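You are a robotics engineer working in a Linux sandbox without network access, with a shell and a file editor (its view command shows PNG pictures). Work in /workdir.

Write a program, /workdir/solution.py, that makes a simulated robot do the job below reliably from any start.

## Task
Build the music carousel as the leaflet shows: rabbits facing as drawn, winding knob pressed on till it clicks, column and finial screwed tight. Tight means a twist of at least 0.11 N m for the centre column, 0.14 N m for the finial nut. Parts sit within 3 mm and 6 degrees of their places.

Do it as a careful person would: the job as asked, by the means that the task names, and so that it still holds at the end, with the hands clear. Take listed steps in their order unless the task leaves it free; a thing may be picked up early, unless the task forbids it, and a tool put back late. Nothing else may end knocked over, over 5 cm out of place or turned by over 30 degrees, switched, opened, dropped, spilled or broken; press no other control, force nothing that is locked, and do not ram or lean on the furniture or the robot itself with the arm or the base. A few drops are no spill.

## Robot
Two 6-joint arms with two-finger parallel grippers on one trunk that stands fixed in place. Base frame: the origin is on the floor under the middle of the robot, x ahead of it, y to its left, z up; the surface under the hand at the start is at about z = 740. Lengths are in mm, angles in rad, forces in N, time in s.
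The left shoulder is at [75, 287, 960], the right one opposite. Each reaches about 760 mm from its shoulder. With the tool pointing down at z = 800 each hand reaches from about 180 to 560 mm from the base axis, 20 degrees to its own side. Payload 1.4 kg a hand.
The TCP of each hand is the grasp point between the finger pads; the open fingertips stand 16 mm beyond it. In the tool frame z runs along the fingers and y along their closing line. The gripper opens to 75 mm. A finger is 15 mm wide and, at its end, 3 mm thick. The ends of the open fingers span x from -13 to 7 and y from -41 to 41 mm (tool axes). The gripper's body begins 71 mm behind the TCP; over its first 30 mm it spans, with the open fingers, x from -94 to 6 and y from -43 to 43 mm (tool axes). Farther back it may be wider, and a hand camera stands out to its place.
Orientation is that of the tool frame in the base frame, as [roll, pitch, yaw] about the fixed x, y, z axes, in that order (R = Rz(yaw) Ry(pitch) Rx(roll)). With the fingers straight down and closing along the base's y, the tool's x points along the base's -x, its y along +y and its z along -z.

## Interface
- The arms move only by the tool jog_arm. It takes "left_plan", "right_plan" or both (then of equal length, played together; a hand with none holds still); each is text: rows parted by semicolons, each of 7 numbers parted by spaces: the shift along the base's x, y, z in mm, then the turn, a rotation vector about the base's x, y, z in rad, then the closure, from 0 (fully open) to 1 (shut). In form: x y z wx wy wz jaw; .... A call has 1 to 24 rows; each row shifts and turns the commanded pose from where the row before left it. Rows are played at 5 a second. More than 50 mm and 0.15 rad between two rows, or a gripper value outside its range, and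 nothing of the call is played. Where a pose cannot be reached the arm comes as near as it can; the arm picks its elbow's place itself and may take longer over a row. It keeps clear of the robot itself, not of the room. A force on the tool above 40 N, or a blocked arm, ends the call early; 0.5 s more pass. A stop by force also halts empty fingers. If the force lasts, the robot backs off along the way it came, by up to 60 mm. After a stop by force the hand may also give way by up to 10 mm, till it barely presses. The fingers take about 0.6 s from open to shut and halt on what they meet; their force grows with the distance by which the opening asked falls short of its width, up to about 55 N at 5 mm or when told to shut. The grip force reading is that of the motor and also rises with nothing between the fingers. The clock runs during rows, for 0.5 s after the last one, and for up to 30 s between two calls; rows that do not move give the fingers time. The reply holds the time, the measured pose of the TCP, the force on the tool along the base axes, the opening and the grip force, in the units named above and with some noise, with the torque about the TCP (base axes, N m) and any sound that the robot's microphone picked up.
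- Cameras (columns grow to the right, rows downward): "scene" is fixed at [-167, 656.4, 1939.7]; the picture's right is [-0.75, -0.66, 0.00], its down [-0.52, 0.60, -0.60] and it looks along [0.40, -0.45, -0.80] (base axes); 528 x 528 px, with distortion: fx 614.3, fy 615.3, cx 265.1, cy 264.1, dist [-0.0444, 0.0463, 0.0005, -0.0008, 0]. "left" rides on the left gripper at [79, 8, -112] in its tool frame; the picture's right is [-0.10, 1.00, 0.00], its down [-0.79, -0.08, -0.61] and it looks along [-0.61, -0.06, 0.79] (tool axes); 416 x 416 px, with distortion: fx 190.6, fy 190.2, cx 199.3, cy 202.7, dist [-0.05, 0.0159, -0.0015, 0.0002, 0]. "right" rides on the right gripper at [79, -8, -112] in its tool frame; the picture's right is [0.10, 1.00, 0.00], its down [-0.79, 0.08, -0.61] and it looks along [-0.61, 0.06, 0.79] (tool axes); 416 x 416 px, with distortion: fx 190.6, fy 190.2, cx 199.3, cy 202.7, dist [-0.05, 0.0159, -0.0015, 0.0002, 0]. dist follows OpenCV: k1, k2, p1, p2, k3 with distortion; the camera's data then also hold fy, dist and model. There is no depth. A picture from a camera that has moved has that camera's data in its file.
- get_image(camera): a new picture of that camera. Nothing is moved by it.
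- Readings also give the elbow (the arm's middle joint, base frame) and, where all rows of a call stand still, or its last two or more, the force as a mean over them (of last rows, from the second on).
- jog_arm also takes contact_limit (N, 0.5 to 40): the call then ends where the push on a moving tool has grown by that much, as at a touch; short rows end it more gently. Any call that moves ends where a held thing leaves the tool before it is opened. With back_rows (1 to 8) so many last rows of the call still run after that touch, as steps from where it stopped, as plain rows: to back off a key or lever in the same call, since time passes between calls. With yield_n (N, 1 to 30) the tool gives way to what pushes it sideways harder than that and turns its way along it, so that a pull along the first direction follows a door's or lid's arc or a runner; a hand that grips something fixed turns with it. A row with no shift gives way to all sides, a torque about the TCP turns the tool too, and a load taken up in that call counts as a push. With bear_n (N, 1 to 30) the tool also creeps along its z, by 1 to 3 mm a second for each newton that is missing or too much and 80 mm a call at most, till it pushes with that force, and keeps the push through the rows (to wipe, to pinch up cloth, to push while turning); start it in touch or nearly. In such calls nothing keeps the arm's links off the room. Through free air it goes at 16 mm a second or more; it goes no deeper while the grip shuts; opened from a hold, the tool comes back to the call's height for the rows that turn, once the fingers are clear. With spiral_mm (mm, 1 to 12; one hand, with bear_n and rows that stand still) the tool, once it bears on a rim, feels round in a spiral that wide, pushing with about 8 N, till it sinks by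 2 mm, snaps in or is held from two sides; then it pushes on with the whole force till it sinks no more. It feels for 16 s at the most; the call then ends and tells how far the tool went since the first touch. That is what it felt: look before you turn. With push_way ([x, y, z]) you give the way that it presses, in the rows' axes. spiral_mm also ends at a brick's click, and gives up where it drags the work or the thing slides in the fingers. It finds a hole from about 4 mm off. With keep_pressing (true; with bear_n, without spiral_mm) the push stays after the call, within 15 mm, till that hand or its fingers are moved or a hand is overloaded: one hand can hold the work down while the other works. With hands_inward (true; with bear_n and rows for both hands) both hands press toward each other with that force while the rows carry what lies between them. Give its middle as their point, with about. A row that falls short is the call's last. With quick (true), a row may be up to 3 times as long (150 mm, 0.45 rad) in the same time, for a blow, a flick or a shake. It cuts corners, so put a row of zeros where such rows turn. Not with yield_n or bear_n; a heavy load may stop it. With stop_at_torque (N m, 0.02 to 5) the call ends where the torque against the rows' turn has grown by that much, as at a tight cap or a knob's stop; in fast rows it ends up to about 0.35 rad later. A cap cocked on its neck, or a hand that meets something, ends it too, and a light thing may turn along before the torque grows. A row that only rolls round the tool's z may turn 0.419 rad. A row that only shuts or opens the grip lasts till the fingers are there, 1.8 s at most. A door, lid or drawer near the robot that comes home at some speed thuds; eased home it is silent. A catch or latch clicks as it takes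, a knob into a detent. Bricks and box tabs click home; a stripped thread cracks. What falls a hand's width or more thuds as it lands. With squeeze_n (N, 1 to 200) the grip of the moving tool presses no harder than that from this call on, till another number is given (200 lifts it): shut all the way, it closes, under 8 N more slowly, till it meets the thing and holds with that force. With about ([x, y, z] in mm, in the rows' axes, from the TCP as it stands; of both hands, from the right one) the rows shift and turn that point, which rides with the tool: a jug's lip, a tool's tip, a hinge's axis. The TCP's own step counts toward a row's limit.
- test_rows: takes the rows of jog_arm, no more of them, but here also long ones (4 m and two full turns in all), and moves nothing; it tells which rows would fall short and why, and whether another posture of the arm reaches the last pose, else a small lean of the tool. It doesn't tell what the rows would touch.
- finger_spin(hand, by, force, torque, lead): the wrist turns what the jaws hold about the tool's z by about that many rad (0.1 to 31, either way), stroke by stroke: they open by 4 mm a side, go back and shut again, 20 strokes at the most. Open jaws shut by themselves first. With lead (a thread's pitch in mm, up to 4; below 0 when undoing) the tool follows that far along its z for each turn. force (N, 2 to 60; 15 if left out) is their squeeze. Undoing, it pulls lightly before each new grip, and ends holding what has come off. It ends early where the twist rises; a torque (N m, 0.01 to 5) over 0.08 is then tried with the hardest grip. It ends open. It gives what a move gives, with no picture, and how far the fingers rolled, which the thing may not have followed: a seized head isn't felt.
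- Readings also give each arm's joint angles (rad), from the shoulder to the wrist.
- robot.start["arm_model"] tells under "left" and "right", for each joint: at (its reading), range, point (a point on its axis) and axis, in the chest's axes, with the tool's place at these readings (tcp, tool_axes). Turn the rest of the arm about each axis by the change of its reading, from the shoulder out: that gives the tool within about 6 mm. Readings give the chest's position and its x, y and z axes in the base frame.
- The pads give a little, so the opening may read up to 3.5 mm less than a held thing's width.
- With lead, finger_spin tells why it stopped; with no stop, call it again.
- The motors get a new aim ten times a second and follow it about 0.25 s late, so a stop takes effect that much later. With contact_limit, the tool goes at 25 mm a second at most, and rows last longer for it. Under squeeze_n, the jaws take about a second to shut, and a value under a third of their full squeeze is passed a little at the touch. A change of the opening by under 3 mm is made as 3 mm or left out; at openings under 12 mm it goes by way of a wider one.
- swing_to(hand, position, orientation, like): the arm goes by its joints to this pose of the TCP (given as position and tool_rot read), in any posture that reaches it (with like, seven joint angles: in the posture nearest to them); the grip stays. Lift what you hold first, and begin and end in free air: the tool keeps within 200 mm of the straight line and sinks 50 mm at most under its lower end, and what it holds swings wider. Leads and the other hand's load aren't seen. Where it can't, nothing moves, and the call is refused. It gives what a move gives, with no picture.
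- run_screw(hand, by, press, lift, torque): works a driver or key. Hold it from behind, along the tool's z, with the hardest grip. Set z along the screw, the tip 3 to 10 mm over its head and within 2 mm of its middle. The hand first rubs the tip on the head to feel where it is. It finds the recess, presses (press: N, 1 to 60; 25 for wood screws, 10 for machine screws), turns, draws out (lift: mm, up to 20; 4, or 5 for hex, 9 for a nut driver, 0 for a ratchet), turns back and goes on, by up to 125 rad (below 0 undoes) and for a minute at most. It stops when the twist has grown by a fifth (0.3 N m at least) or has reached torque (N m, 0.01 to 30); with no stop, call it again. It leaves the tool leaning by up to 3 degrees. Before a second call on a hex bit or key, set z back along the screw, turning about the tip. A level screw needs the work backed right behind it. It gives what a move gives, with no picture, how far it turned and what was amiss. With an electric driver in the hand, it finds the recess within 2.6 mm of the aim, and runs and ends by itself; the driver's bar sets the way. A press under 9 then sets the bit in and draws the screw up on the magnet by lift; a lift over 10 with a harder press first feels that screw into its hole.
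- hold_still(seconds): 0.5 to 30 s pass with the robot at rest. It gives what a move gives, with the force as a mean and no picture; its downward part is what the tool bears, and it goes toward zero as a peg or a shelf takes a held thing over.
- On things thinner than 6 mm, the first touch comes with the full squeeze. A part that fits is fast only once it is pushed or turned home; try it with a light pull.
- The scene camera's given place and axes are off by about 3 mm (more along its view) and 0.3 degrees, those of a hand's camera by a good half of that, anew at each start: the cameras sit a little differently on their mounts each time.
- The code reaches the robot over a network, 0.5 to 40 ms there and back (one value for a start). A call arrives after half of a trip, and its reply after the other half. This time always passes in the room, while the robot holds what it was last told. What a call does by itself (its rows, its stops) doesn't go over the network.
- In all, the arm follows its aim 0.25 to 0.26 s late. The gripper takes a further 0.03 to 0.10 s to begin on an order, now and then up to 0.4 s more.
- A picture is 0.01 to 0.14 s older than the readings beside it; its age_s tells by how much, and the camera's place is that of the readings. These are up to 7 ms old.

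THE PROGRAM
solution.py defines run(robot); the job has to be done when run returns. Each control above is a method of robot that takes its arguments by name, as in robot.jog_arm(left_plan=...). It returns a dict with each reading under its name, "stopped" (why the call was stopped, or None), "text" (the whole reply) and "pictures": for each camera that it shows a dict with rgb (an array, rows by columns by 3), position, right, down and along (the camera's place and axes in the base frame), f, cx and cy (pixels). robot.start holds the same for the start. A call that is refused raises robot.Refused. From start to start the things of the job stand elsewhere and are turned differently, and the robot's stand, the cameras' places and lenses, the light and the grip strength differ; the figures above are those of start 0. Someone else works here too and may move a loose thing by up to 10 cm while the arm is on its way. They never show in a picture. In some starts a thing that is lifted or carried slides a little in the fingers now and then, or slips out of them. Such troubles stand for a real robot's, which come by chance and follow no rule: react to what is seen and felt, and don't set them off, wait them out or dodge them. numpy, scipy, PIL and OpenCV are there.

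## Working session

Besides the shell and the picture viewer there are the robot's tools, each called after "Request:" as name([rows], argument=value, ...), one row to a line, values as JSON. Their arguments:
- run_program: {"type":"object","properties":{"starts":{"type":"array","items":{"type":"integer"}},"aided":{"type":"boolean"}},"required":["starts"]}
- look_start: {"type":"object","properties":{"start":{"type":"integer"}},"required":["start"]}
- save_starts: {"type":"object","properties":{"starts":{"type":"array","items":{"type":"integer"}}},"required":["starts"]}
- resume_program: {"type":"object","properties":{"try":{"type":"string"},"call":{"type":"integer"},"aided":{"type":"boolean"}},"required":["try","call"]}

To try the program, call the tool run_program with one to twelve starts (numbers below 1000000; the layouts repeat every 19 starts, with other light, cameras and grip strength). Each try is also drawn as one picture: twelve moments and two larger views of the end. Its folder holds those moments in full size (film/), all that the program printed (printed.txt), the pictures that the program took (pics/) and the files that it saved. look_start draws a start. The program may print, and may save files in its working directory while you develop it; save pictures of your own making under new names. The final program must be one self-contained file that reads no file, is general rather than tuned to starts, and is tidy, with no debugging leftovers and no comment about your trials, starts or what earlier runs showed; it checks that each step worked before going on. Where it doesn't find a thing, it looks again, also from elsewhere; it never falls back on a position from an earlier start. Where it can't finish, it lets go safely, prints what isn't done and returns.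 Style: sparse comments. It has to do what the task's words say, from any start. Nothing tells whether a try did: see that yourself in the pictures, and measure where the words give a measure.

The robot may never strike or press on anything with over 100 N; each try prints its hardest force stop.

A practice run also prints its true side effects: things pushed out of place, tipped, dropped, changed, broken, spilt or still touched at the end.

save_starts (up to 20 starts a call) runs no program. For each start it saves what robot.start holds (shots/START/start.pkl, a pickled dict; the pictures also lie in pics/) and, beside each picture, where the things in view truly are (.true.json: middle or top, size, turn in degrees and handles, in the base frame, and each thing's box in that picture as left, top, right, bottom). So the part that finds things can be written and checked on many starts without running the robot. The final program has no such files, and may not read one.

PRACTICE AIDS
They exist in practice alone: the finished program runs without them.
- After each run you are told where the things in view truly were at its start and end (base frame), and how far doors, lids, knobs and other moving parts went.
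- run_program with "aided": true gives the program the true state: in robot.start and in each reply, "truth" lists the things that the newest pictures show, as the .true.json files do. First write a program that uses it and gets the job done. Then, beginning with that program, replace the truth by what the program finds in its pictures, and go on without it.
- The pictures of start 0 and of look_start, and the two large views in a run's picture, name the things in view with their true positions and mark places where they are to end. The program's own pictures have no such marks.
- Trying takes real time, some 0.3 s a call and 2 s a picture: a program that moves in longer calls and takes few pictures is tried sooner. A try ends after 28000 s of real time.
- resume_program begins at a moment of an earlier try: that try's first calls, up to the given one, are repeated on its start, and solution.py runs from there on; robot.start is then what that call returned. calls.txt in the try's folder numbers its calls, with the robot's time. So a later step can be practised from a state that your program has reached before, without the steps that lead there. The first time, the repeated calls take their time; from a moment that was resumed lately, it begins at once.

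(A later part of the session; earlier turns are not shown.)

```bash
cd /workdir; cat dev/p0_head.py dev/p1_shape.py dev/p2_parts.py
```

```text
"""Builds the music carousel of the leaflet, guided by models fitted to the pictures."""
from copy import copy
from functools import cached_property

import cv2
import numpy as np
from scipy.linalg import block_diag
from scipy.spatial import ConvexHull
from scipy.spatial.transform import Rotation

TABLE = 740.0
DEG = np.pi / 180


# ---------------------------------------------------------------- poses

def rot(v):
    return cv2.Rodrigues(np.array(v, float))[0]


def rotvec(R):
    return Rotation.from_matrix(R).as_rotvec()


def pose(R, p):
    T = np.eye(4)
    T[:3, :3], T[:3, 3] = R, p
    return T


def at(x=0.0, y=0.0, z=0.0, yaw=0.0):
    return pose(rot([0, 0, yaw]), [x, y, z])


def inv(T):
    return pose(T[:3, :3].T, -T[:3, :3].T @ T[:3, 3])


def apply(T, P):
    return np.asarray(P, float) @ T[:3, :3].T + T[:3, 3]


def yaw_of(T):
    return np.arctan2(T[1, 0] - T[0, 1], T[0, 0] + T[1, 1])


def wrap(a, period=2 * np.pi):
    return (a + period / 2) % period - period / 2


def nudged(T, d):
    """T shifted by d[:3] and turned by d[3:] about its own origin, in the outer axes."""
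    return pose(rot(d[3:]) @ T[:3, :3], T[:3, 3] + d[:3])


def gap(A, B):
    """The nudge that takes B to A."""
    return np.r_[A[:3, 3] - B[:3, 3], rotvec(A[:3, :3] @ B[:3, :3].T)]


def norm(v):
    return float(np.linalg.norm(v))


def unit(v):
    return v / np.maximum(np.linalg.norm(v, axis=-1, keepdims=True), 1e-9)


# ---------------------------------------------------------------- shapes

class Shape:
    """A rigid thing made of turned profiles and convex blocks."""

    def __init__(self):
        self.cones, self.hulls, self.circles, self.lines = [], [], [], []
        self.corners = []

    def turned(self, colour, profile, x=0.0, y=0.0, creases=None):
        """Profile points (r, z) run up the outside and inward over the top."""
        for a, b in zip(profile, profile[1:]):
            self.cones.append((x, y, *a, *b, *colour))
        for i, (r, z) in enumerate(profile):
            if r > 0 and (creases is None or i in creases):
                self.circles.append((x, y, r, z))
            self.corners += [(x - r, y - r, z), (x + r, y + r, z)]
        return self

    def tube(self, colour, outer, inner, z0, z1, x=0.0, y=0.0):
        self.turned(colour, [(outer, z0), (outer, z1), (inner, z1)], x, y)
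        if inner:
            self.turned(np.multiply(colour, 0.35), [(inner, z1), (inner, z0), (0, z0 + 0.01)], x, y, creases=())
        return self

    def block(self, colour, points, edges=True):
        P = np.array(points, float)
        planes = ConvexHull(P).equations
        planes = planes[np.sort(np.unique(planes.round(3) + 0.0, axis=0, return_index=True)[1])]
        self.hulls.append((planes, colour))
        on = (np.abs(P @ planes[:, :3].T + planes[:, 3]) < 0.02).astype(int)
        if edges:
            self.lines += [(P[i], P[j]) for i, j in zip(*np.nonzero(np.triu(on @ on.T >= 2, 1)))]
        self.corners += list(P)
        return self

    def box(self, colour, a, b, z0, z1, T=np.eye(4), edges=True):
        corners = [(x, y, z) for x in (-a / 2, a / 2) for y in (-b / 2, b / 2) for z in (z0, z1)]
        return self.block(colour, apply(T, corners), edges)

    def frame(self, colour, a, b, wall, z0, z1, T=np.eye(4)):
        """Four walls round an opening of a by b."""
        for s in (-1, 1):
            self.box(colour, a + 2 * wall, wall, z0, z1, T @ at(0, s * (b + wall) / 2), False)
            self.box(colour, wall, b, z0, z1, T @ at(s * (a + wall) / 2), False)
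        for w in (0, wall):
            ring = [(sx * (a / 2 + w), sy * (b / 2 + w)) for sx, sy in ((-1, -1), (1, -1), (1, 1), (-1, 1))]
            for p, q in zip(ring, ring[1:] + ring[:1]):
                for line in ([(*p, z0), (*q, z0)], [(*p, z1), (*q, z1)], [(*p, z0), (*p, z1)]):
                    self.lines.append(tuple(apply(T, line)))
        return self

    @cached_property
    def ball(self):
        lo, hi = np.min(self.corners, 0), np.max(self.corners, 0)
        return (lo + hi) / 2, norm(hi - lo) / 2

    def distance(self, P):
        """About how far each point lies outside the shape."""
        d = np.full(len(P), np.inf)
        for x, y, r0, z0, r1, z1, *_ in self.cones:
            if z1 > z0 + 0.05:
                side = np.hypot(P[:, 0] - x, P[:, 1] - y) - np.interp(P[:, 2], (z0, z1), (r0, r1))
                end = np.maximum(z0 - P[:, 2], P[:, 2] - z1)
                d = np.minimum(d, np.where((side > 0) & (end > 0), np.hypot(side, end), np.maximum(side, end)))
        for planes, _ in self.hulls:
            d = np.minimum(d, (P @ planes[:, :3].T + planes[:, 3]).max(1))
        return d

    def edges(self, eye, step):
        """Points and tangents along the creases and along the outline as seen from eye."""
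        lines = list(self.lines)
        for x, y, r0, z0, r1, z1, *_ in self.cones:
            if abs(z1 - z0) > 0.5:
                c = (r0 + (r1 - r0) * (eye[2] - z0) / (z1 - z0)) / (np.hypot(eye[0] - x, eye[1] - y) + 1e-9)
                for s in (-1, 1) if abs(c) < 1 else ():
                    a = np.arctan2(eye[1] - y, eye[0] - x) + s * np.arccos(c)
                    u, o = np.array([np.cos(a), np.sin(a), 0]), np.array([x, y, 0])
                    lines.append((o + r0 * u + [0, 0, z0], o + r1 * u + [0, 0, z1]))
        P, T = [], []
        for p, q in lines:
            n = int(norm(q - p) / step + 0.613)
            P.append(p + (q - p) * ((np.arange(n) + 0.5) / max(n, 1))[:, None])
            T.append(np.tile(unit(q - p), (n, 1)))
        for x, y, r, z in self.circles:
            n = int(2 * np.pi * r / step) + 3
            a = np.arange(n) * 2 * np.pi / n
            P.append(np.c_[x + r * np.cos(a), y + r * np.sin(a), np.full(n, z)])
            T.append(np.c_[-np.sin(a), np.cos(a), np.zeros(n)])
        return np.vstack(P), np.vstack(T)

    def cast(self, eye, D):
        """Distance, normal and colour where the rays from eye along D first meet the shape."""
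        far, N, C = np.full(len(D), np.inf), np.zeros((len(D), 3)), np.zeros((len(D), 3))
        for x, y, r0, z0, r1, z1, *colour in self.cones:
            ox, oy = eye[0] - x, eye[1] - y
            if abs(z1 - z0) < 0.05:
                t = (z0 - eye[2]) / (D[:, 2] + 1e-12)
                r = np.hypot(ox + t * D[:, 0], oy + t * D[:, 1])
                ok = (r >= min(r0, r1)) & (r <= max(r0, r1))
            else:
                k = (r1 - r0) / (z1 - z0)
                re = r0 + k * (eye[2] - z0)
                a = D[:, 0] ** 2 + D[:, 1] ** 2 - (k * D[:, 2]) ** 2 + 1e-12
                b = ox * D[:, 0] + oy * D[:, 1] - re * k * D[:, 2]
                disc = b * b - a * (ox * ox + oy * oy - re * re)
                t = (-b - np.sign(z1 - z0) * np.sqrt(np.abs(disc))) / a
                z = eye[2] + t * D[:, 2]
                ok = (disc > 0) & (z >= min(z0, z1)) & (z <= max(z0, z1))
            i = np.nonzero(ok & (t > 0) & (t < far))[0]
            if len(i):
                radial = unit(np.c_[ox + t[i] * D[i, 0], oy + t[i] * D[i, 1]])
                far[i], N[i], C[i] = t[i], unit(np.c_[radial * (z1 - z0), np.full(len(i), r0 - r1)]), colour
        for planes, colour in self.hulls:
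            toward = D @ planes[:, :3].T + 1e-12
            t = -(planes[:, :3] @ eye + planes[:, 3]) / toward
            enter = np.where(toward < 0, t, -np.inf)
            t_in = enter.max(1)
            i = np.nonzero((t_in < np.where(toward > 0, t, np.inf).min(1)) & (t_in > 0) & (t_in < far))[0]
            far[i], N[i], C[i] = t_in[i], planes[enter[i].argmax(1), :3], colour
        return far, N, C




# ---------------------------------------------------------------- the kit and the gripper

PINE, WALNUT, MAPLE, BARK = (205, 172, 118), (92, 62, 48), (185, 145, 85), (60, 42, 30)
BRASS, STEEL, AMBER, WHITE = (190, 138, 35), (140, 135, 125), (215, 148, 30), (215, 210, 195)
GREEN, FIR, PINK, BLUE, SLATE = (135, 190, 115), (38, 95, 48), (200, 105, 130), (100, 120, 135), (80, 95, 108)
DARK = (45, 44, 40)

SPINDLE, PIN, SHAFT = (20, 0), (-28, -17), (-58, -28)
TREES = ((-74, 18), (-52, 55))
SADDLES = [at(yaw=k * np.pi / 2) @ at(0, -36) for k in range(4)]
SOCKETS = [at(yaw=(k + 0.5) * np.pi / 2) @ at(49) for k in range(4)]

# What lies where on each tray.
LAYOUT = {
    "base tray": [("movement", 115, -105), ("large gear", -45, -95), ("small gear", 40, -100), ("deck", -50, 60),
                  ("tree", 110, 20), ("tree", 110, 90), ("knob", -125, -100)],
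    "top tray": [("turntable", -85, 75), ("column", 122, -110), ("canopy", 60, 75), ("finial", 130, -15)]
    + [("rabbit", -115 + 65 * k, -45) for k in range(4)] + [("pole", -115 + 55 * k, -110) for k in range(4)],
}


def tray_shape(name):
    s = Shape().box(BLUE, 312, 292, 0, 5, edges=False)
    rim = [(0, 0), (0, 10.1), (1.2, 11.3), (2.8, 11.3), (4, 10.1), (4, 0)]
    for side in (-1, 1):
        s.block(BLUE, [(end * 146, side * (150 - u), z) for u, z in rim for end in (-1, 1)])
        s.block(BLUE, [(side * (160 - u), end * 136, z) for u, z in rim for end in (-1, 1)])
    s.lines = [(p, q) for p, q in s.lines if norm(p - q) > 50]
    cups = {"tree": (8, 5, 5, 13.5), "pole": (8, 5.4, 5, 17), "column": (15, 12.4, 5, 14.7)}
    for kind, x, y in LAYOUT[name]:
        if kind in cups:
            s.tube(SLATE, *cups[kind], x, y)
        elif kind == "rabbit":
            s.frame(SLATE, 27, 13.2, 2.3, 5, 12, at(x, y))
    return s


def kit_shapes():
    S = {name: tray_shape(name) for name in LAYOUT}
    s = S["case"] = Shape().frame(WALNUT, 174, 134, 8, 0, 43.3).box(WALNUT, 174, 134, 0, 7.6)
    s.turned(BRASS, [(7.8, 7.6), (7.8, 24.5), (3.7, 24.5), (3.7, 88.5), (2.2, 90), (0, 90)], *SPINDLE)
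    s.turned(BRASS, [(4.9, 7.6), (4.9, 24), (2.7, 24), (2.7, 38.3), (1.7, 39.3), (0, 39.3)], *PIN)
    s.frame(MAPLE, 44.5, 36.9, 2.4, 7.6, 12.2, at(*SHAFT))
    s = S["movement"] = Shape().box(STEEL, 41.2, 33.4, 0, 15.2).tube(BRASS, 10, 0, 18, 21.8)
    s.turned((170, 160, 145), [(2.9, 21.8), (2.9, 55.5), (1.9, 56.5), (0, 56.5)])
    S["small gear"] = Shape().turned(WHITE, [(21.2, 0), (21.2, 3.9), (7.9, 3.9)]).tube(WHITE, 7.9, 2.7, 3.9, 15)
    S["large gear"] = Shape().turned(AMBER, [(29, 0), (29, 3.7), (9.2, 3.7)]).tube(AMBER, 9.2, 4.2, 3.7, 15)
    s = S["deck"] = Shape().box(GREEN, 190, 150, 6, 10.6).tube(MAPLE, 12.9, 4.3, 10.6, 21.8, *SPINDLE)
    s.turned((30, 40, 25), [(4.4, 10.62), (0, 10.62)], *SHAFT)
    for place in TREES:
        s.tube(BARK, 7.8, 4, 10.6, 19, *place)
    s = S["tree"] = Shape().turned(BARK, [(4.2, 0), (4.2, 16)], creases=())
    s.turned(FIR, [(9, 16), (11.3, 20), (11.3, 33.5), (5, 46.8), (0, 49)], creases=(0,))
    S["knob"] = Shape().turned(BRASS, [(11.1, 0), (11.1, 15), (9, 17), (0, 17)])
    s = S["turntable"] = Shape().turned((150, 85, 85), [(56, 0), (56, 6)])
    s.turned(MAPLE, [(56, 6), (11, 6)], creases=()).tube(MAPLE, 11, 4.1, 6, 18)
    for saddle, socket in zip(SADDLES, SOCKETS):
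        s.frame(PINK, 24.9, 11, 3.1, 6, 12.8, saddle).tube(BRASS, 7.4, 4.1, 6, 16.4, *socket[:2, 3])
    s = S["column"] = Shape().turned(PINK, [(10.9, 0), (10.9, 71.6), (3.9, 71.6)])
    s.turned((140, 100, 25), [(3.9, 71.6), (3.9, 94.4), (2.9, 95.4), (0, 95.4)], creases=(1,))
    s = S["rabbit"] = Shape().box((165, 125, 65), 24.2, 9.7, 0, 11.6).box(PINK, 9, 10.7, 22, 30.4, at(-3.8))
    for outline in ([(-12.5, 12), (-13, 24), (-9, 29.5), (2, 30), (10.5, 24), (10, 12)],
                    [(-13, 15), (-18, 18), (-18, 20), (-13, 21.5)],
                    [(2, 30), (5, 33.5), (10.5, 35), (14, 33.5), (18, 29.5), (17.5, 26.5), (10.5, 24)],
                    [(5, 33.5), (2.5, 43), (4, 45), (9.5, 44.5), (10.5, 35)]):
        s.block(WHITE, [(x, y, z) for x, z in outline for y in (-5, 5)])
    S["pole"] = Shape().turned(BRASS, [(4, 0), (4, 67), (3, 68), (0, 68)], creases=(0, 1))
    s = S["canopy"] = Shape().turned((210, 160, 165), [(60, 0), (60, 10.8), (11.4, 24.6)])
    s.tube(PINK, 11.4, 4.2, 24.6, 34.8)
    S["finial"] = Shape().turned(BRASS, [(10.6, 0), (10.6, 11.7), (2.4, 25.4), (0, 25.4)])
    return S


SHAPES = kit_shapes()

# A finger's sections in the tool frame: z, x of the back edge, y of the inner and of the outer face.
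FINGER = np.array([(13.6, -4, -0.2, 2.7), (0, -19.1, 0.4, 5.2), (-12, -28.6, 0.9, 7.2), (-30, -43.6, 1.6, 14.5),
                   (-42, -53.3, 2.1, 19.6), (-50, -68, 2.5, 22.9), (-56, -94, 2.7, 23.7), (-63.3, -94, 3, 24.5)])
FRONT, TIP = 6.5, 16.0


def finger_shape(side, carriage):
    s = Shape()
    levels = [[(x, side * y, z) for x in (FRONT, back) for y in ys] for z, back, *ys in FINGER]
    for lower, upper in zip(levels, levels[1:]):
        s.block(DARK, lower + upper)
    if carriage:
        s.box(DARK, 48.5, 60.6, -69.5, -63.2, at(-19.8, -5.2 * side))
    return s


def palm_shape(side):
    s = Shape().box(DARK, 86, 81.6, -80, -70.6, at(-45, -2.7 * side)).box(DARK, 70, 73.4, -86.9, -80, at(-43.4))
    return s.turned(DARK, [(28.4, -170), (28.4, -86.9)], -44)


def gripper_points(opening):
    """Points over the fingers, the palm, the wrist and the camera, to keep clear of things."""
    P = []
    for z in np.arange(TIP, -65, -4):
        back, inner, outer = (np.interp(-z, -FINGER[:, 0], FINGER[:, k]) for k in (1, 2, 3))
        P += [(x, side * (opening / 2 + y), z) for side in (-1, 1) for y in (inner, outer)
              for x in np.linspace(back, FRONT, int((FRONT - back) / 6) + 2)]
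    P += [(x, y, z) for x in np.linspace(-94, 6, 14) for y in np.linspace(-43, 43, 12) for z in (-64, -100)]
    P += [(x, y, z) for x in (-110, -44, 10) for y in (-45, 0, 45) for z in (-140, -190)]
    P += [(x, y, z) for x in (20, 45, 65, 80, 98) for y in (-22, 0, 22) for z in (-98, -130)]
    return np.array(P)
```

```bash
cd /workdir; cat dev/p3_view.py dev/p4_kin.py dev/p5_world.py dev/p6_find.py
```

```text
# ---------------------------------------------------------------- pictures

OPPONENT = np.array([[1 / 3, 1 / 3, 1 / 3], [1.5, -1.5, 0], [0.7, 0.7, -1.4]])
UNKNOWN = -2


def sample(image, uv):
    flat = np.asarray(uv, np.float32).reshape(-1, 2)
    padded = np.resize(flat, (len(flat) // 1024 + 1, 1024, 2))
    got = cv2.remap(image, padded, None, cv2.INTER_LINEAR, borderMode=cv2.BORDER_REPLICATE)
    return got.reshape(-1, 3)[:len(flat)].reshape(*np.shape(uv)[:-1], 3)


class View:
    """A picture with its lens and its colour gradients."""

    def __init__(self, picture, smooth=0.7):
        self.rgb = np.asarray(picture["rgb"], np.float32)
        self.size = np.array(self.rgb.shape[1::-1])
        self.f = np.array([picture["f"], picture.get("fy", picture["f"])])
        self.c = np.array([picture["cx"], picture["cy"]])
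        self.dist = np.array(picture.get("dist", np.zeros(5)), float)
        u, _, vt = np.linalg.svd(np.array([picture[k] for k in ("right", "down", "along")], float).T)
        self.given = pose(u @ vt, picture["position"])
        self.mean = cv2.GaussianBlur(self.rgb, (0, 0), 2.5) + 14
        self.fine, self.wide = self.gradients(smooth), self.gradients(1.6)

    def gradients(self, sigma):
        soft = cv2.GaussianBlur(self.rgb, (0, 0), sigma)
        return [cv2.Scharr(soft, cv2.CV_32F, dx, 1 - dx, scale=1 / 32) for dx in (1, 0)]

    def project(self, P):
        """Pixels of points in the camera's frame."""
        x, y = np.moveaxis(np.clip(P[..., :2] / np.maximum(P[..., 2:], 1e-3), -1.8, 1.8), -1, 0)
        k1, k2, p1, p2, k3 = self.dist
        r2 = x * x + y * y
        s = 1 + r2 * (k1 + r2 * (k2 + r2 * k3))
        return self.c + self.f * np.stack([x * s + 2 * p1 * x * y + p2 * (r2 + 2 * x * x),
                                           y * s + 2 * p2 * x * y + p1 * (r2 + 2 * y * y)], -1)

    def rays(self, uv):
        P = np.c_[(uv - self.c) / self.f, np.ones(len(uv))]
        for _ in range(6):
            P[:, :2] += (uv - self.project(P)) / self.f
        return unit(P)

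    def inside(self, uv, margin=4):
        return np.all((uv > margin) & (uv < self.size - 1 - margin), -1)

    def across(self, gradients, uv, e):
        """How well the colour step at uv, across each edge of e, agrees with the expected one."""
        g = sample(gradients[0], uv) * e.normal[:, :1] + sample(gradients[1], uv) * e.normal[:, 1:]
        return (g / sample(self.mean, e.uv if gradients is self.fine else uv)) @ OPPONENT.T


def trace(items, camera, D):
    """Distance, shaded colour and item index for rays D (camera's frame); items are (shape, pose) pairs."""
    eye, D = camera[:3, 3], D @ camera[:3, :3].T
    far = np.where(D[:, 2] < -0.02, (TABLE - eye[2]) / np.minimum(D[:, 2], -0.02), 1e5)
    colour, up = np.tile(np.array(PINE, float), (len(D), 1)), np.ones(len(D))
    who = np.full(len(D), -1)
    for k, (shape, T) in enumerate(items):
        middle, radius = shape.ball
        o = apply(T, middle) - eye
        i = np.nonzero(o @ o - np.maximum(D @ o, 0) ** 2 < radius ** 2)[0]
        if len(i):
            t, N, C = shape.cast(apply(inv(T), eye), D[i] @ T[:3, :3])
            near = t < far[i] + 0.01
            i = i[near]
            far[i], colour[i], up[i], who[i] = t[near], C[near], N[near] @ T[2, :3], k
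    return far, colour * (0.66 + 0.34 * up[:, None]), who


class Edges:
    """The edge points of the wanted items that a camera should see, with the colour step across each."""

    def __init__(self, view, camera, items, wanted, spacing=2.5):
        parts = []
        for k in wanted:
            shape, T = items[k]
            eye = apply(inv(T), camera[:3, 3])
            step = spacing * max(norm(eye - shape.ball[0]), 100) / view.f[0]
            P, tangent = shape.edges(eye, step)
            C = inv(camera) @ T
            parts.append(np.c_[np.full(len(P), k), np.arange(len(P)), np.full(len(P), step), P, apply(C, P),
                               apply(C, P + 0.1 * tangent)])
        A = np.vstack(parts)
        A = A[(A[:, 8] > 20) & view.inside(view.project(A[:, 6:9]))]
        uv = view.project(A[:, 6:9])
        along = view.project(A[:, 9:12]) - uv
        distance = np.linalg.norm(A[:, 6:9], axis=1)
        normal = unit(along)[:, ::-1] * [1, -1]
        offsets = np.array([0.25, 1.0, -1.0, 3.0, -3.0, -0.25])[:, None, None]
        far, colour, who = trace(items, camera, view.rays((uv + offsets * normal).reshape(-1, 2)))
        far, colour, who = far.reshape(6, -1), colour.reshape(6, -1, 3), who.reshape(6, -1)
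        step = (colour[1] - colour[2]) / ((colour[1] + colour[2]) / 2 + 14) @ OPPONENT.T
        size = np.linalg.norm(step, axis=1)
        own = who == A[:, 0]
        covered = ((far < distance - 4) & ~own & (who >= 0)).any(0)
        keep = (np.maximum(far[0], far[5]) > distance - 1) & ~covered & (size > 0.15) & (own[1] | own[2])
        keep &= np.linalg.norm(along, axis=1) > 0.03 * view.f[0] / distance
        rival = sum(np.linalg.norm((colour[a] - colour[b]) / (colour[a] + 14) @ OPPONENT.T, axis=1)
                    for a, b in ((1, 3), (2, 4)))
        self.item, self.index, self.step = A[keep, 0].astype(int), A[keep, 1].astype(int), A[keep, 2]
        self.point, self.uv, self.normal = A[keep, 3:6], uv[keep], normal[keep]
        self.way, self.size = unit(step[keep]), size[keep]
        self.trust = (np.minimum(size / 0.6, 1) / (1 + 1.5 * rival / np.maximum(size, 0.1)))[keep]

    def subset(self, chosen):
        few = copy(self)
        few.__dict__ = {name: value[chosen] for name, value in vars(self).items()}
        return few

    def agreement(self, g):
        along = (g * self.way).sum(-1)
        return along - 0.4 * np.sqrt(np.maximum((g * g).sum(-1) - along ** 2, 0))

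    def score(self, view, uv):
        """From 0 to 1 for each point: whether its edge shows at uv."""
        s = self.agreement(view.across(view.wide, uv, self))
        return np.clip(s / (0.03 + 0.09 * self.size), -0.3, 1) * view.inside(uv, 1)

    def match(self, view, uv, reach):
        """The offset along each normal from uv to the edge in the picture, and its weight."""
        d = np.arange(-reach - 0.5, reach + 0.6, 0.5)
        g = view.across(view.fine, uv + d[:, None, None] * self.normal, self)
        s, a = self.agreement(g), (g * self.way).sum(-1)
        peak = (a[1:-1] >= a[:-2]) & (a[1:-1] > a[2:])
        merit = peak * np.maximum(s[1:-1], 0) * np.exp(-0.7 * (d[1:-1, None] / reach) ** 2)
        k, i = merit.argmax(0) + 1, np.arange(len(uv))
        curve = np.minimum(a[k - 1, i] - 2 * a[k, i] + a[k + 1, i], -1e-9)
        offset = d[k] + np.clip(0.25 * (a[k - 1, i] - a[k + 1, i]) / curve, -0.3, 0.3)
        strength = np.clip((s[k, i] - 0.012) / (0.02 + 0.08 * self.size), 0, 1)
        return offset, self.trust * strength * (merit[k - 1, i] > 0)


# ---------------------------------------------------------------- arm geometry

SIDE = {"left": -1, "right": 1}
FOREARM = np.hypot(245, 60)
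LOW = np.array([-2.58, -1.53, 0.25, -1.53, -1.53, -2.06])
HIGH = np.array([2.58, 2.05, 3.05, 1.53, 1.53, 2.06])
STIFFNESS = np.array([80.0, 80, 80, 10, 10, 10]) * 1000
MASSES = (0.0, 1.47, 0.98, 0.47, 0.40, 0.75)


def tool_axes(yaw, tilt):
    """Fingers down, leaning forward by tilt, the camera behind them."""
    return rot([0, 0, yaw]) @ rot([0, np.pi - tilt, 0])


def chain(hand, q):
    """The tool's pose, and the joints' points and axes."""
    p, R = np.array([60, -300 * SIDE[hand], 960.0]), np.eye(3)
    points, axes = [], []
    for angle, k, link in zip(q, (2, 1, 1, 1, 0, 2),
                              ([20, 0, 0], [0, 0, 264], [-60, 0, 245], [0, 0, 74], [0, 0, 0], [44, 0, 166.3])):
        points.append(p)
        axes.append(R[:, k])
        R = R @ rot(np.eye(3)[k] * angle)
        p = p + R @ link
    return pose(R, p), np.array(points), np.array(axes)


def forward(hand, q):
    return chain(hand, q)[0]


def jacobian(hand, q, point=None):
    T, points, axes = chain(hand, q)
    return np.vstack([np.cross(axes, (T[:3, 3] if point is None else point) - points).T, axes.T])


def joints(hand, T):
    """Joint angles for a tool pose; the arm is stretched toward a pose that it can't reach."""
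    c = apply(T, [-44, 0, -166.3]) - [60, -300 * SIDE[hand], 960]
    heading = np.arctan2(c[1], c[0])
    M = rot([0, 0, -heading]) @ T[:3, :3]
    pitch = np.arctan2(M[0, 2], M[2, 2]) % (2 * np.pi)
    r, h = np.hypot(c[0], c[1]) - 20 - 74 * np.sin(pitch), c[2] - 74 * np.cos(pitch)
    bend = np.arccos(np.clip((r * r + h * h - 264 ** 2 - FOREARM ** 2) / (2 * 264 * FOREARM), -1, 1))
    shoulder = np.arctan2(r, h) - np.arctan2(FOREARM * np.sin(bend), 264 + FOREARM * np.cos(bend))
    elbow = bend + np.arctan2(60, 245)
    M = rot([0, -pitch, 0]) @ M
    sway = np.arctan2(-M[1, 2], M[2, 2])
    M = rot([-sway, 0, 0]) @ M
    return np.array([heading, shoulder, elbow, pitch - shoulder - elbow, sway, np.arctan2(M[1, 0], M[0, 0])])


def slack(hand, T):
    """How far the nearest joint is from its end."""
    q = joints(hand, T)
    return min((q - LOW).min(), (HIGH - q).min())


def weight_torques(hand, q):
    T, points, axes = chain(hand, q)
    ends = np.vstack([points, apply(T, [-44, 0, -20])])
    middles = (ends[:-1] + ends[1:]) / 2
    return np.array([sum(axes[j] @ np.cross(middles[k] - points[j], [0, 0, -0.00981 * MASSES[k]])
                         for k in range(j, 6)) for j in range(6)])




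# ---------------------------------------------------------------- where things are

def spread(xy, z=0.03, tilt=0.02, yaw=0.0):
    """Standard deviations of a pose, from millimetres and degrees."""
    return np.array([xy, xy, z, tilt * DEG, tilt * DEG, yaw * DEG])


class Thing:
    """A part or a camera. Its pose is held in the frame of what carries it."""

    def __init__(self, kind, parent, local, shape=None):
        self.kind, self.parent, self.local, self.shape = kind, parent, local, shape or SHAPES.get(kind)
        self.index = np.arange(0)
        self.shown, self.seen = 0.0, 0.0

    def pose(self):
        return self.local if self.parent is None else self.parent.pose() @ self.local

    def shift(self, d):
        self.local = nudged(self.local, d)

    def twists(self, size):
        """The motion about the base's origin for a unit change of each estimated number."""
        M = np.zeros((6, size)) if self.parent is None else self.parent.twists(size)
        if len(self.index):
            R = np.eye(3) if self.parent is None else self.parent.pose()[:3, :3]
            M[:, self.index] = np.block([[R, np.cross(self.pose()[:3, 3], R.T).T], [np.zeros((3, 3)), R]])
        return M


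class World:
    """One Kalman filter over the things, the cameras and the arms' errors, fed with edges."""

    def __init__(self):
        self.nodes, self.things, self.cov = [], [], np.zeros((0, 0))
        self.random = np.random.default_rng(0)

    def enrol(self, node, sigma):
        node.index = len(self.cov) + np.arange(len(sigma))
        self.cov = block_diag(self.cov, np.diag(np.square(sigma)))
        self.nodes.append(node)
        if getattr(node, "shape", None):
            self.things.append(node)
        return node

    def loosen(self, thing, sigma, pivot=None):
        """Allows for a shift, and for a turn about a pivot given in the carrier's frame."""
        A = np.diag(sigma)
        if pivot is not None:
            A[:3, 3:] = np.cross(A[3:, 3:], thing.local[:3, 3] - pivot).T
        self.cov[np.ix_(thing.index, thing.index)] += A @ A.T

    def put(self, thing, parent, local, sigma, pivot=None):
        thing.parent, thing.local = parent, local
        self.cov[thing.index] = self.cov[:, thing.index] = 0
        self.loosen(thing, sigma, pivot)

    def evolve(self, node, keep, sigma):
        """Lets a node's numbers fade to a share of themselves and take on new noise."""
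        self.cov[node.index] *= keep[:, None]
        self.cov[:, node.index] *= keep
        self.cov[node.index, node.index] += np.square(sigma)

    def shift(self, d):
        for node in self.nodes:
            if d[node.index].any():
                node.shift(d[node.index])

    def linearise(self, view, camera, things, wanted):
        """The edges to expect, and how their pixels move with the estimated numbers."""
        eye, items = camera.pose(), [(t.shape, t.pose()) for t in things]
        e = Edges(view, eye, items, [things.index(t) for t in wanted])
        size = len(self.cov)
        J, own = np.zeros((len(e.uv), 2, size)), camera.twists(size)
        for k in np.unique(e.item):
            m = e.item == k
            P = apply(items[k][1], e.point[m])
            g = np.stack([view.project(apply(inv(eye), P + 0.01 * d)) - e.uv[m] for d in np.eye(3)], -1) / 0.01
            J[m] = np.concatenate([g, np.cross(P[:, None], g)], -1) @ (things[k].twists(size) - own)
        return e, J

    def search(self, view, e, J):
        """The likeliest change of the estimate, where it's too unsure for the edges to be matched at once."""
        values, vectors = np.linalg.eigh(self.cov)
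        root = vectors * np.sqrt(np.maximum(values, 0))
        share = e.trust / np.sqrt(20 + np.bincount(e.item, e.trust)[e.item])
        chosen = self.random.choice(len(share), min(260, len(share)), False, share / share.sum())
        few, A = e.subset(chosen), (J[chosen] @ root).reshape(-1, len(root))
        _, sizes, ways = np.linalg.svd(A / np.sqrt(len(chosen)), full_matrices=False)
        count = min(8, (sizes > 0.8).sum())
        if count == 0 or sizes[0] < 1.5:
            return np.zeros(len(root))
        sizes, ways = sizes[:count], ways[:count]
        A = A @ ways.T
        Z = self.random.normal(size=(int(min(6000, 100 * np.prod(1 + sizes[:3] / 2))), count)) * 1.3
        Z[0] = 0
        for pixels in (3.0, 2.0, 1.3, 0.8, 0.5, 0):
            merit = np.concatenate([few.score(view, few.uv + (z @ A.T).reshape(len(z), -1, 2)).sum(1)
                                    for z in np.array_split(Z, len(Z) // 300 + 1)]) - 0.5 * (Z ** 2).sum(1)
            best = Z[np.argsort(-merit)[:16]]
            Z = np.vstack([best, np.repeat(best, 25, 0)
                           + self.random.normal(size=(25 * len(best), count)) * np.minimum(pixels / sizes, 0.7)])
        return root @ ways.T @ best[0]

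    def observe(self, view, camera, wanted, screens=()):
        """Fits the estimate to a picture, and notes for each thing how much of it showed and matched."""
        things = self.things + list(screens)
        for thing in things:
            thing.shown = thing.seen = 0.0
        e, J = self.linearise(view, camera, things, wanted)
        if e.trust.sum() < 5:
            return
        moved = self.search(view, e, J)
        self.shift(moved)
        belief = np.ones(len(things))
        for reach in (4.0, 3.0, 2.0):
            e, J = self.linearise(view, camera, things, wanted)
            offset, weight = e.match(view, e.uv, reach)
            J = np.einsum("ni,nik->nk", e.normal, J)
            active = np.nonzero(np.abs(J).sum(0) > 1e-6)[0]
            J, P = J[:, active], self.cov[:, active]
            counted = weight * belief[e.item] / (1 + np.bincount(e.item, weight)[e.item] / 60) / 0.5 ** 2
            miss = offset
            for _ in range(5):
                w = counted / (1 + (miss / (0.3 * reach)) ** 2)
                H = J.T @ (J * w[:, None])
                gain = P @ np.linalg.inv(np.eye(len(active)) + H @ P[active])
                total = gain @ (J.T @ (w * (offset + J @ moved[active])))
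                miss = offset - J @ (total - moved)[active]
            self.shift(total - moved)
            moved = total
            shown = np.bincount(e.item, e.trust, len(things))
            seen = np.bincount(e.item, weight * (np.abs(miss) < 1.1), len(things)) / (shown + 1e-6)
            belief = np.clip((seen - 0.12) / 0.2, 0, 1)
        self.cov = self.cov - gain @ H @ P.T
        self.cov = (self.cov + self.cov.T) / 2
        for thing, a, b in zip(things, shown, seen):
            thing.shown, thing.seen = a, b

    def clearance(self, P, skip=()):
        """How near the points come to the table or to a thing."""
        least = P[:, 2].min() - TABLE
        for thing in self.things:
            if thing not in skip:
                Q = apply(inv(thing.pose()), P)
                middle, radius = thing.shape.ball
                Q = Q[np.linalg.norm(Q - middle, axis=1) < radius + min(least, 40)]
                if len(Q):
                    least = min(least, thing.shape.distance(Q).min())
        return least


# ---------------------------------------------------------------- finding things

CELL = 4.0
GRID = np.stack(np.meshgrid(np.arange(100, 860, CELL), np.arange(-1050, 1050, CELL), indexing="ij"), -1)


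def tints(rgb):
    """Log red and log blue against green, and log brightness."""
    c = np.log(np.asarray(rgb, np.float32) + 6)
    return np.stack([c[..., 0] - c[..., 1], c[..., 2] - c[..., 1], c.mean(-1)], -1)


def materials(t):
    """How much each pixel looks like the table, a tray, the deck and the case."""
    kinds = ((PINE, (0.07, 0.1, 0.5)), (BLUE, (0.1, 0.13, 0.7)), (GREEN, (0.15, 0.2, 0.6)),
             (np.multiply(WALNUT, 0.8), (0.13, 0.2, 0.5)))
    return [np.exp(-0.5 * (((t - tints(c)) / width) ** 2).sum(-1) ** 2 / 4).astype(np.float32) for c, width in kinds]


def table_map(view, camera, height):
    """The materials that a picture shows over the grid, at a height above the table."""
    P = apply(inv(camera), np.dstack([GRID, np.full(GRID.shape[:2], TABLE + height)]))
    uv = view.project(P)
    shown = view.inside(uv, 1) & (P[..., 2] > 0.6 * np.hypot(P[..., 0], P[..., 1]))
    t = tints(sample(view.rgb, uv))
    wood = shown & (GRID[..., 0] > 210) & (t[..., 0] - t[..., 1] > 0.33) & (t[..., 2] > np.median(t[shown, 2]) - 0.3)
    if wood.sum() < 200:
        return np.zeros((4, *shown.shape), np.float32)
    return np.array(materials(t - np.median(t[wood], 0) + tints(PINE))) * shown


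def locate(name, cameras):
    """The pose at which the case or a laid-out tray best fits the pictures, and the share of it that fits."""
    items = [(SHAPES[name], at(z=TABLE))] + [(SHAPES[k], at(x, y, TABLE + 5)) for k, x, y in LAYOUT.get(name, ())]
    height, half = (20, 34) if name == "case" else (8, 60)
    maps = np.mean([table_map(view, camera, height) for view, camera in cameras], 0)
    u = np.arange(-half, half + 1) * CELL
    X, Y = np.meshgrid(u, u, indexing="ij")
    rays = unit(np.c_[X.ravel(), Y.ravel(), np.full(X.size, -5000.0)])
    _, colour, who = trace(items, at(z=TABLE + 5000), rays)
    body = (who >= 0).reshape(X.shape).astype(np.uint8)
    near = cv2.dilate(body, np.ones((9, 9))) > 0
    drawn = np.array(materials(tints(colour).reshape(*X.shape, 3))) * near
    stencils = (2 * drawn - drawn.sum(0)).astype(np.float32)
    best = (-np.inf, None)
    for yaw in np.arange(-140, -39, 3.0):
        turn = cv2.getRotationMatrix2D((half, half), yaw, 1)
        fit = sum(cv2.matchTemplate(m, cv2.warpAffine(s, turn, X.shape), cv2.TM_CCORR) for m, s in zip(maps, stencils))
        i, j = np.unravel_index(fit.argmax(), fit.shape)
        if fit[i, j] > best[0]:
            best = fit[i, j], at(*GRID[i + half, j + half], TABLE, yaw * DEG)
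    return best[1], best[0] / drawn.sum()
```

```bash
cd /workdir; cat dev/p7_arm.py dev/p8_job.py
```

```text
# ---------------------------------------------------------------- arms

FRICTION = np.array([4, 8, 8, 5, 4, 4]) / 1000
# The true joint angles differ from the readings by a fixed part, a wandering part, flex under weight and backlash.
FIXED, WANDER = np.array([20, 20, 20, 35, 35, 35]) / 1000, np.array([2, 2, 2, 4, 4, 4]) / 1000
FLEX, BACKLASH = np.array([0, 1, 1, 4, 4, 0]) / 1000, np.array([1.5, 0.3, 0.3, 1, 1.5, 1.5]) / 1000
PLAY = 0.0025


class Arm:
    """An arm with its camera. Poses are true ones: the readings, corrected by what the pictures have shown."""

    def __init__(self, robot, world, hand):
        self.robot, self.world, self.hand, side = robot, world, hand, SIDE[hand]
        self.errors = np.r_[np.zeros(18), PLAY, np.zeros(5)]
        world.enrol(self, np.r_[FIXED, WANDER, FLEX, BACKLASH])
        self.play, self.way, self.sag, self.travelled = np.zeros((4, 6))
        self.q, self.jaw, self.held = None, 0.0, None
        self.fingers = [Thing("finger", self, at(), finger_shape(s, s != side)) for s in (-1, 1)]
        self.gripper = self.fingers + [Thing("palm", self, at(), palm_shape(side))]
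        self.read(robot.start)
        self.command = forward(hand, self.q)
        self.mount = inv(self.command) @ View(robot.start["pictures"][hand]).given
        self.camera = world.enrol(Thing("camera", self, self.mount), spread(1.4, 1.4, 0.2, 0.2))

    def terms(self, q, play):
        return np.hstack([np.eye(6), np.eye(6), np.diag(weight_torques(self.hand, q)), -np.diag(play)])

    def angles(self):
        return self.q + self.basis @ self.errors

    def pose(self):
        return forward(self.hand, self.angles())

    def shift(self, d):
        self.errors = self.errors + d

    def twists(self, size):
        M = np.zeros((6, size))
        M[:, self.index] = jacobian(self.hand, self.angles(), np.zeros(3)) @ self.basis
        return M

    def played(self, play, step):
        return np.clip(play + step / PLAY, -1, 1)

    def note(self, q):
        if self.q is not None:
            self.play = self.played(self.play, q - self.q)
            self.travelled = self.travelled + np.abs(q - self.q)
        self.q, self.basis = q, self.terms(q, self.play)

    def read(self, reply):
        self.reply, self.opening = reply, reply[self.hand + "_opening"]
        R = Rotation.from_euler("xyz", reply[self.hand + "_tool_rot"]).as_matrix()
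        self.note(joints(self.hand, pose(R, reply[self.hand + "_position"])))
        for finger, side in zip(self.fingers, (-1, 1)):
            finger.local = at(0, side * self.opening / 2)
        if "commanded pose is now the measured" in (reply.get("stopped") or ""):
            self.command, self.way = forward(self.hand, self.q), np.zeros(6)

    def look(self, calibrate=False):
        view = View(self.robot.get_image(camera=self.hand)["pictures"][self.hand])
        self.note(joints(self.hand, view.given @ inv(self.mount)))
        keep = np.ones(24)
        keep[6:12] = np.exp(-norm(self.travelled) / 1.5 - 0.004)
        self.world.evolve(self, keep, np.r_[np.zeros(6), WANDER, np.zeros(12)] * np.sqrt(1 - keep ** 2))
        self.errors, self.travelled = self.errors * keep, np.zeros(6)
        self.world.observe(view, self.camera, self.gripper if calibrate else self.world.things, self.gripper)
        return view

    def follow(self, path, rest=1, **options):
        """Plays a row for each set of true joint angles, leading each joint by its friction and by the load."""
        rows, before, play = [], self.q, self.play
        for goal, load in path:
            moving = goal - before - self.terms(goal, play) @ self.errors
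            play = self.played(play, moving * (1 + 3 * (np.abs(moving) > 0.001)))
            q = goal - self.terms(goal, play) @ self.errors
            self.way = np.where(np.abs(q - before) > 0.0007, np.sign(q - before), self.way)
            before = q
            lead = self.sag + self.way * FRICTION + jacobian(self.hand, q).T @ load / STIFFNESS
            d = gap(forward(self.hand, q + lead), self.command)
            pieces = int(max(norm(d[:3]) / 49, norm(d[3:]) / 0.147)) + 1
            for _ in range(pieces):
                rows.append(np.round(d / pieces, 5))
                self.command = nudged(self.command, rows[-1])
        rows += [np.zeros(6)] * rest
        for i in range(0, len(rows), 24):
            plan = ";".join(" ".join(f"{v:.5f}" for v in (*row, self.jaw)) for row in rows[i:i + 24])
            self.read(self.robot.jog_arm(**{self.hand + "_plan": plan}, **options))
            if self.reply["stopped"]:
                return False
        return True

    def solve(self, T, point):
        """Joint angles for T. A small step sideways is left to the wrist, as the first joint has backlash."""
        q, first = joints(self.hand, T), self.angles()[0]
        if abs(q[0] - first) < 0.004:
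            J = jacobian(self.hand, q, apply(T, point)) * np.array([1, 1, 1, 8, 8, 8])[:, None]
            q += np.r_[1, -np.linalg.lstsq(J[:, 1:], J[:, 0], rcond=None)[0]] * (first - q[0])
        return np.clip(q, LOW, HIGH)

    def line(self, T, pace=12.0, point=(0, 0, 10), push=0.0, rest=1):
        """Goes straight to T, at about pace mm a row, and pushes down there with a force."""
        start = self.pose()
        d = gap(T, start)
        count = int(max(norm(d[:3]), norm(d[3:]) * 250) / pace) + 1
        load = np.r_[0, 0, -push, np.cross(T[:3, :3] @ point, [0, 0, -push])]
        return self.follow([(self.solve(nudged(start, d * u), point), load * u)
                            for u in np.arange(1, count + 1) / count], rest)

    def swing(self, q):
        """Goes to true joint angles, starting and ending gently."""
        start = self.angles()
        d = gap(forward(self.hand, q), self.pose())
        count = int(max(norm(d[:3]) / 28, np.abs(q - start).max() / 0.085, norm(d[3:]) / 0.085)) + 2
        share = (1 - np.cos(np.pi * np.arange(1, count + 1) / count)) / 2
        return self.follow([(start + (q - start) * u, np.zeros(6)) for u in share])

    def grip(self, opening, squeeze=25):
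        self.jaw = float(np.clip(1 - opening / 75, 0, 1))
        return self.follow([], 2, squeeze_n=squeeze)


# ---------------------------------------------------------------- the job

class Trouble(Exception):
    pass


# How a part is held: its width there, where the fingers close, how low their tips go, and the part's top.
HOLDS = {
    "movement": (6, (0, 0), 34, 57), "large gear": (18.4, (0, 0), 5.5, 15), "small gear": (15.8, (0, 0), 5.5, 15),
    "deck": (25.7, SPINDLE, 12.3, 22), "tree": (22.6, (0, 0), 17, 49), "knob": (22.2, (0, 0), 4, 17),
    "turntable": (22, (0, 0), 8, 18), "column": (21.8, (0, 0), 50, 96), "rabbit": (10, (0, 0), 20, 46),
    "pole": (8, (0, 0), 50, 68), "canopy": (22.8, (0, 0), 25.5, 35), "finial": (21.2, (0, 0), 3, 26),
}


def hold_pose(x, y, floor, yaw, tilt):
    """The tool's pose in a part's frame, with the pads' ends on the line x, y and their lowest corner at floor."""
    R = tool_axes(yaw, tilt)
    low = (np.array([(FRONT, 0, 14), (2, 0, TIP), (-4, 0, TIP), (-19, 0, 0)]) @ R.T)[:, 2].min()
    return pose(R, [*((x, y) - (R @ [-1.5, 0, 10])[:2]), floor - low])


def above(T, height):
    return at(z=height) @ T


def upright(T):
    return at(*T[:3, 3], yaw_of(T))


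class Job:
    def __init__(self, robot):
        self.robot, self.world = robot, World()
        self.arms = [Arm(robot, self.world, hand) for hand in SIDE]
        self.scene = self.world.enrol(Thing("camera", None, View(robot.start["pictures"]["scene"]).given),
                                      spread(3.5, 4, 0.3, 0.3))
        self.parts = {}

    # -------- moving about

    def body(self, arm, opening):
        """Points of the gripper and of what it holds, in the tool frame."""
        P = gripper_points(opening)
        if arm.held:
            P = np.vstack([P, apply(arm.held.local, arm.held.shape.edges(np.array([0, 0, 500.0]), 6)[0])])
        return P

    def travel(self, arm, T, margin=18):
        """Goes to T over whatever stands between."""
        P, start = self.body(arm, arm.opening), arm.pose()
        for height in np.arange(min(start[2, 3], T[2, 3]), 1060, 12):
            a, b = (joints(arm.hand, above(end, max(height - end[2, 3], 0))) for end in (start, T))
            count = int(norm(start[:3, 3] - T[:3, 3]) / 20 + np.abs(a - b).max() / 0.3) + 2
            if all(self.world.clearance(apply(forward(arm.hand, a + (b - a) * u), P), [arm.held]) > margin
                   for u in np.linspace(0, 1, count)):
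                break
        if height > start[2, 3] + 1:
            arm.line(above(start, height - start[2, 3]), 25, rest=0)
        arm.swing(np.clip(b, LOW, HIGH))
        if height > T[2, 3] + 1:
            arm.line(T, 20)

    def park(self, arm):
        T = pose(tool_axes(-0.5 * SIDE[arm.hand], 0), [215, -470 * SIDE[arm.hand], 990])
        if norm(gap(T, arm.pose())[:3]) > 25:
            self.travel(arm, T)

    def settle(self, arm, goal, point, within, tries=4, pace=6.0):
        """Moves till a point of the tool lies where goal() wants it, going by the readings."""
        for _ in range(tries):
            arm.line(goal(), pace, point)
            miss = apply(goal(), point) - apply(arm.pose(), point)
            if norm(miss * [1, 1, 0.4]) < within:
                break

    def align(self, arm, goal, point, within, tries=4):
        """The same, going by pictures."""
        for _ in range(tries):
            self.settle(arm, goal, point, 0.7 * within)
            arm.look()
            miss = apply(goal(), point) - apply(arm.pose(), point)
            log("align", miss)
            if norm(miss * [1, 1, 0.4]) < within:
                return True
        return False

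    # -------- finding the kit

    def survey(self):
        for arm in self.arms:
            self.park(arm)
        view = View(self.robot.get_image(camera="scene")["pictures"]["scene"])
        for name in ("case", *LAYOUT):
            T, fit = locate(name, [(view, self.scene.pose())])
            log("located", name, T[:2, 3], yaw_of(T) / DEG, fit)
            body = self.world.enrol(Thing(name, None, T), spread(10, yaw=3))
            self.parts[name] = [body]
            for kind, x, y in LAYOUT.get(name, ()):
                part = self.world.enrol(Thing(kind, body, at(x, y, 5)), spread(0.4, yaw=0.5))
                self.parts.setdefault(kind, []).append(part)
        self.case = self.parts["case"][0]
        for name in ("case", *LAYOUT):
            body = self.parts[name][0]
            self.world.observe(view, self.scene, [t for t in self.world.things if body in (t, t.parent)])
        self.known = []

    def introduce(self, arm, spot):
        """Lets an arm's camera see the kit from two sides, which shows the arm's errors."""
        base = np.array([60, -300 * SIDE[arm.hand], 0])
        heading = np.arctan2(*(spot - base)[1::-1])
        reach = min(norm((spot - base)[:2]) - 60, 400)
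        for turn, tilt, z in ((0, 0, 950), (0.5, 0.25, 930), (-0.5, 0.1, 910)):
            self.travel(arm, pose(tool_axes(heading + turn, tilt), base + [reach * np.cos(heading), reach * np.sin(heading), z]))
            arm.look(calibrate=True)
            arm.look()
        self.known.append(arm)

    # -------- choosing a hold

    def choose(self, part, seats, holds, opening, rise):
        """The arm, hold and seat that are easiest to reach at both ends and leave the gripper clear."""
        options, start = [], upright(part.pose())
        for arm in self.arms:
            for hold, cost in holds:
                def strain(T, lift):
                    q = np.array([joints(arm.hand, above(T @ hold, h)) for h in (0, lift)])
                    room = np.minimum(q - LOW, HIGH - q).min(0)
                    return np.inf if room.min() < 0.06 else (
                        (np.maximum(0.45 - room, 0) ** 2).sum() * 12 + 0.35 * q[0, 5] ** 2 + q[0, 4] ** 2)
                first = cost + strain(start, 60)
                if first < np.inf:
                    options += [(first + 1.5 * strain(seat.pose(), rise), arm, hold, seat) for seat in seats]
        options.sort(key=lambda o: o[0])
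        P, best = gripper_points(opening), (np.inf,)
        for cost, arm, hold, seat in options:
            if cost >= best[0]:
                break
            room = min(self.world.clearance(apply(above(T @ hold, h), P), [part])
                       for T in (start, seat.pose()) for h in (0, 15))
            cost += 3 * max(4 - room, 0) + 0.05 * max(12 - room, 0) * (room > 6)
            if cost < best[0] and room > 0.5:
                best = (cost, arm, hold, seat, room)
        if len(best) == 1:
            raise Trouble(f"no way to carry the {part.kind}")
        log("choose", part.kind, best[0], best[1].hand, "tilt", np.arcsin(best[2][2, 0]) / -DEG, "room", best[4],
            [joints(best[1].hand, T @ best[2]) for T in (start, best[3].pose())])
        return best[1:4]

    def ready(self, arm, spot):
        for other in self.arms:
            if other is not arm:
                self.park(other)
        if arm not in self.known:
            self.introduce(arm, spot)

    def take(self, arm, part, hold, width, top):
        def goal(height=0.0):
            return above(upright(part.pose()) @ hold, height)
        clear = top - hold[2, 3] + TIP
        self.ready(arm, part.pose()[:3, 3])
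        arm.jaw = 1 - (width + 16) / 75
        self.travel(arm, goal(clear + 45))
        self.world.loosen(part, spread(1, yaw=1))
        arm.look()
        log("seen", part.kind, part.seen, part.shown)
        self.align(arm, lambda: goal(clear + 5), (0, 0, 10), 2, 2)
        self.align(arm, goal, (0, 0, 10), 0.8, 3)
        local = inv(arm.pose()) @ part.pose()
        arm.grip(0)
        log("grip", arm.opening, width, gap(local, inv(hold)))
        if abs(arm.opening - width + 1) > 3:
            raise Trouble(f"the {part.kind} isn't between the fingers")
        local = pose(rot(gap(local, inv(hold))[3:] * [0, 1, 0]) @ inv(hold)[:3, :3], local[:3, 3])
        local[1, 3] = inv(hold)[1, 3]
        self.world.put(part, arm, local, np.array([0.3, 0.2, 0.3, 0.5 * DEG, 0.8 * DEG, 1.0 * DEG]), (0, 0, 10))
        arm.held = part

    def release(self, arm, parent, local, sigma):
        part, arm.held = arm.held, None
        arm.grip(arm.opening + 9)
        self.world.put(part, parent, local, sigma)

    def draw_case(self):
        """Slides the case, by a wall, to where both hands can stand upright over it."""
        T = self.case.pose()
        middle = np.mean([self.parts[name][0].pose()[1, 3] for name in LAYOUT])
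        goal = Thing("seat", None, at(350, middle, TABLE, yaw_of(T)))
        holds = [(hold_pose(side * 91, y, 22, yaw, tilt * DEG), (tilt / 15) ** 2 + (y / 50) ** 2)
                 for side in (-1, 1) for y in (-40, -20, 0) for yaw in (np.pi / 2,) for tilt in (0, 10, 20, 30)]
        arm, hold, _ = self.choose(self.case, [goal], holds, 24, 60)
        self.take(arm, self.case, hold, 8, 44)
        arm.line(goal.pose() @ hold, 12)
        arm.line(goal.pose() @ hold, 12)
        T = upright(self.case.pose())
        T[2, 3] = TABLE
        self.release(arm, None, T, spread(4, yaw=3))
        arm.line(above(arm.pose(), 70), 20)
        arm.look()
        log("case", self.case.pose()[:3, 3], yaw_of(self.case.pose()) / DEG, self.case.seen)

    def fetch(self, part, parent, local, entry, turns):
        """Brings a part to hover over its seat."""
        width, (x, y), floor, top = HOLDS[part.kind]
        yaws = (0, 180) if part.kind == "rabbit" else range(0, 360, 15)
        holds = [(hold_pose(x, y, floor, yaw * DEG, tilt * DEG), (tilt / 14) ** 2)
                 for yaw in yaws for tilt in (-30, -20, -10, 0, 7, 14, 21, 28, 35)]
        seats = [Thing("seat", parent, local @ at(yaw=2 * np.pi * k / turns)) for k in range(turns)]
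        arm, hold, seat = self.choose(part, seats, holds, width + 10, entry + 25)
        self.take(arm, part, hold, width, top)
        arm.line(above(arm.pose(), 25), 6)
        arm.look()
        log("held", part.seen, part.shown, gap(part.local, inv(hold)) * [1, 1, 1, 57, 57, 57])
        self.world.loosen(part, np.array([0.1, 0.05, 0.1, 0.1 * DEG, 0.3 * DEG, 0.3 * DEG]), (0, 0, 10))
        self.world.loosen(self.case, spread(0.5, yaw=0.3))
        self.travel(arm, above(seat.pose() @ inv(part.local), entry + 25))
        arm.look()
        log("held", part.seen, part.shown, gap(part.local, inv(hold)) * [1, 1, 1, 57, 57, 57])
        return arm, seat

    def insert(self, arm, seat, entry, nose=(0, 0, 0)):
        part = arm.held

        def goal(height):
            return above(seat.pose() @ inv(part.local), height)

        def miss():
            return apply(part.pose(), nose) - apply(seat.pose(), nose)
        point = apply(part.local, nose)
        self.align(arm, lambda: goal(entry + 9), point, 1.0, 2)
        self.align(arm, lambda: goal(entry + 3), point, 0.4, 5)
        arm.line(goal(max(entry - 7, -1)), 1.5, point)
        log("entered", miss(), "entry", entry)
        if miss()[2] > entry - 2.5:
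            arm.look()
            log("blocked", miss())
        if entry > 8:
            arm.line(goal(0), 4, point)
        arm.line(goal(-1), 2, point, push=3)
        log("down", miss())
        arm.look()
        log("seen down", miss(), part.seen)

    def fit(self, part, parent, local, entry, turns=1):
        arm, seat = self.fetch(part, parent, local, entry, turns)
        self.insert(arm, seat, entry, (*HOLDS[part.kind][1], 0))
        arm.line(arm.pose())
        self.release(arm, parent, seat.local, spread(0.5, 2, 1, 2))
        arm.line(above(arm.pose(), 45), 10)
        arm.look()
        log("placed", part.kind, gap(part.local, seat.local) * [1, 1, 1, 57, 57, 57], part.seen)

    def steps(self):
        P = self.parts
        case, deck, table = self.case, P["deck"][0], P["turntable"][0]
        if case.pose()[0, 3] > 480:
            yield self.draw_case, ()
        else:
            yield print, ()
        yield self.fit, (P["movement"][0], case, at(*SHAFT, 7.6), 4.6)
        yield self.fit, (P["large gear"][0], case, at(*SPINDLE, 24.5), 65.5)
        yield self.fit, (P["small gear"][0], case, at(*PIN, 24), 15.3)
        yield self.fit, (deck, case, at(0, 0, 37.3), 50)
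        for tree, place in zip(P["tree"], TREES):
            yield self.fit, (tree, deck, at(*place, 10.6), 8.4, 12)
```

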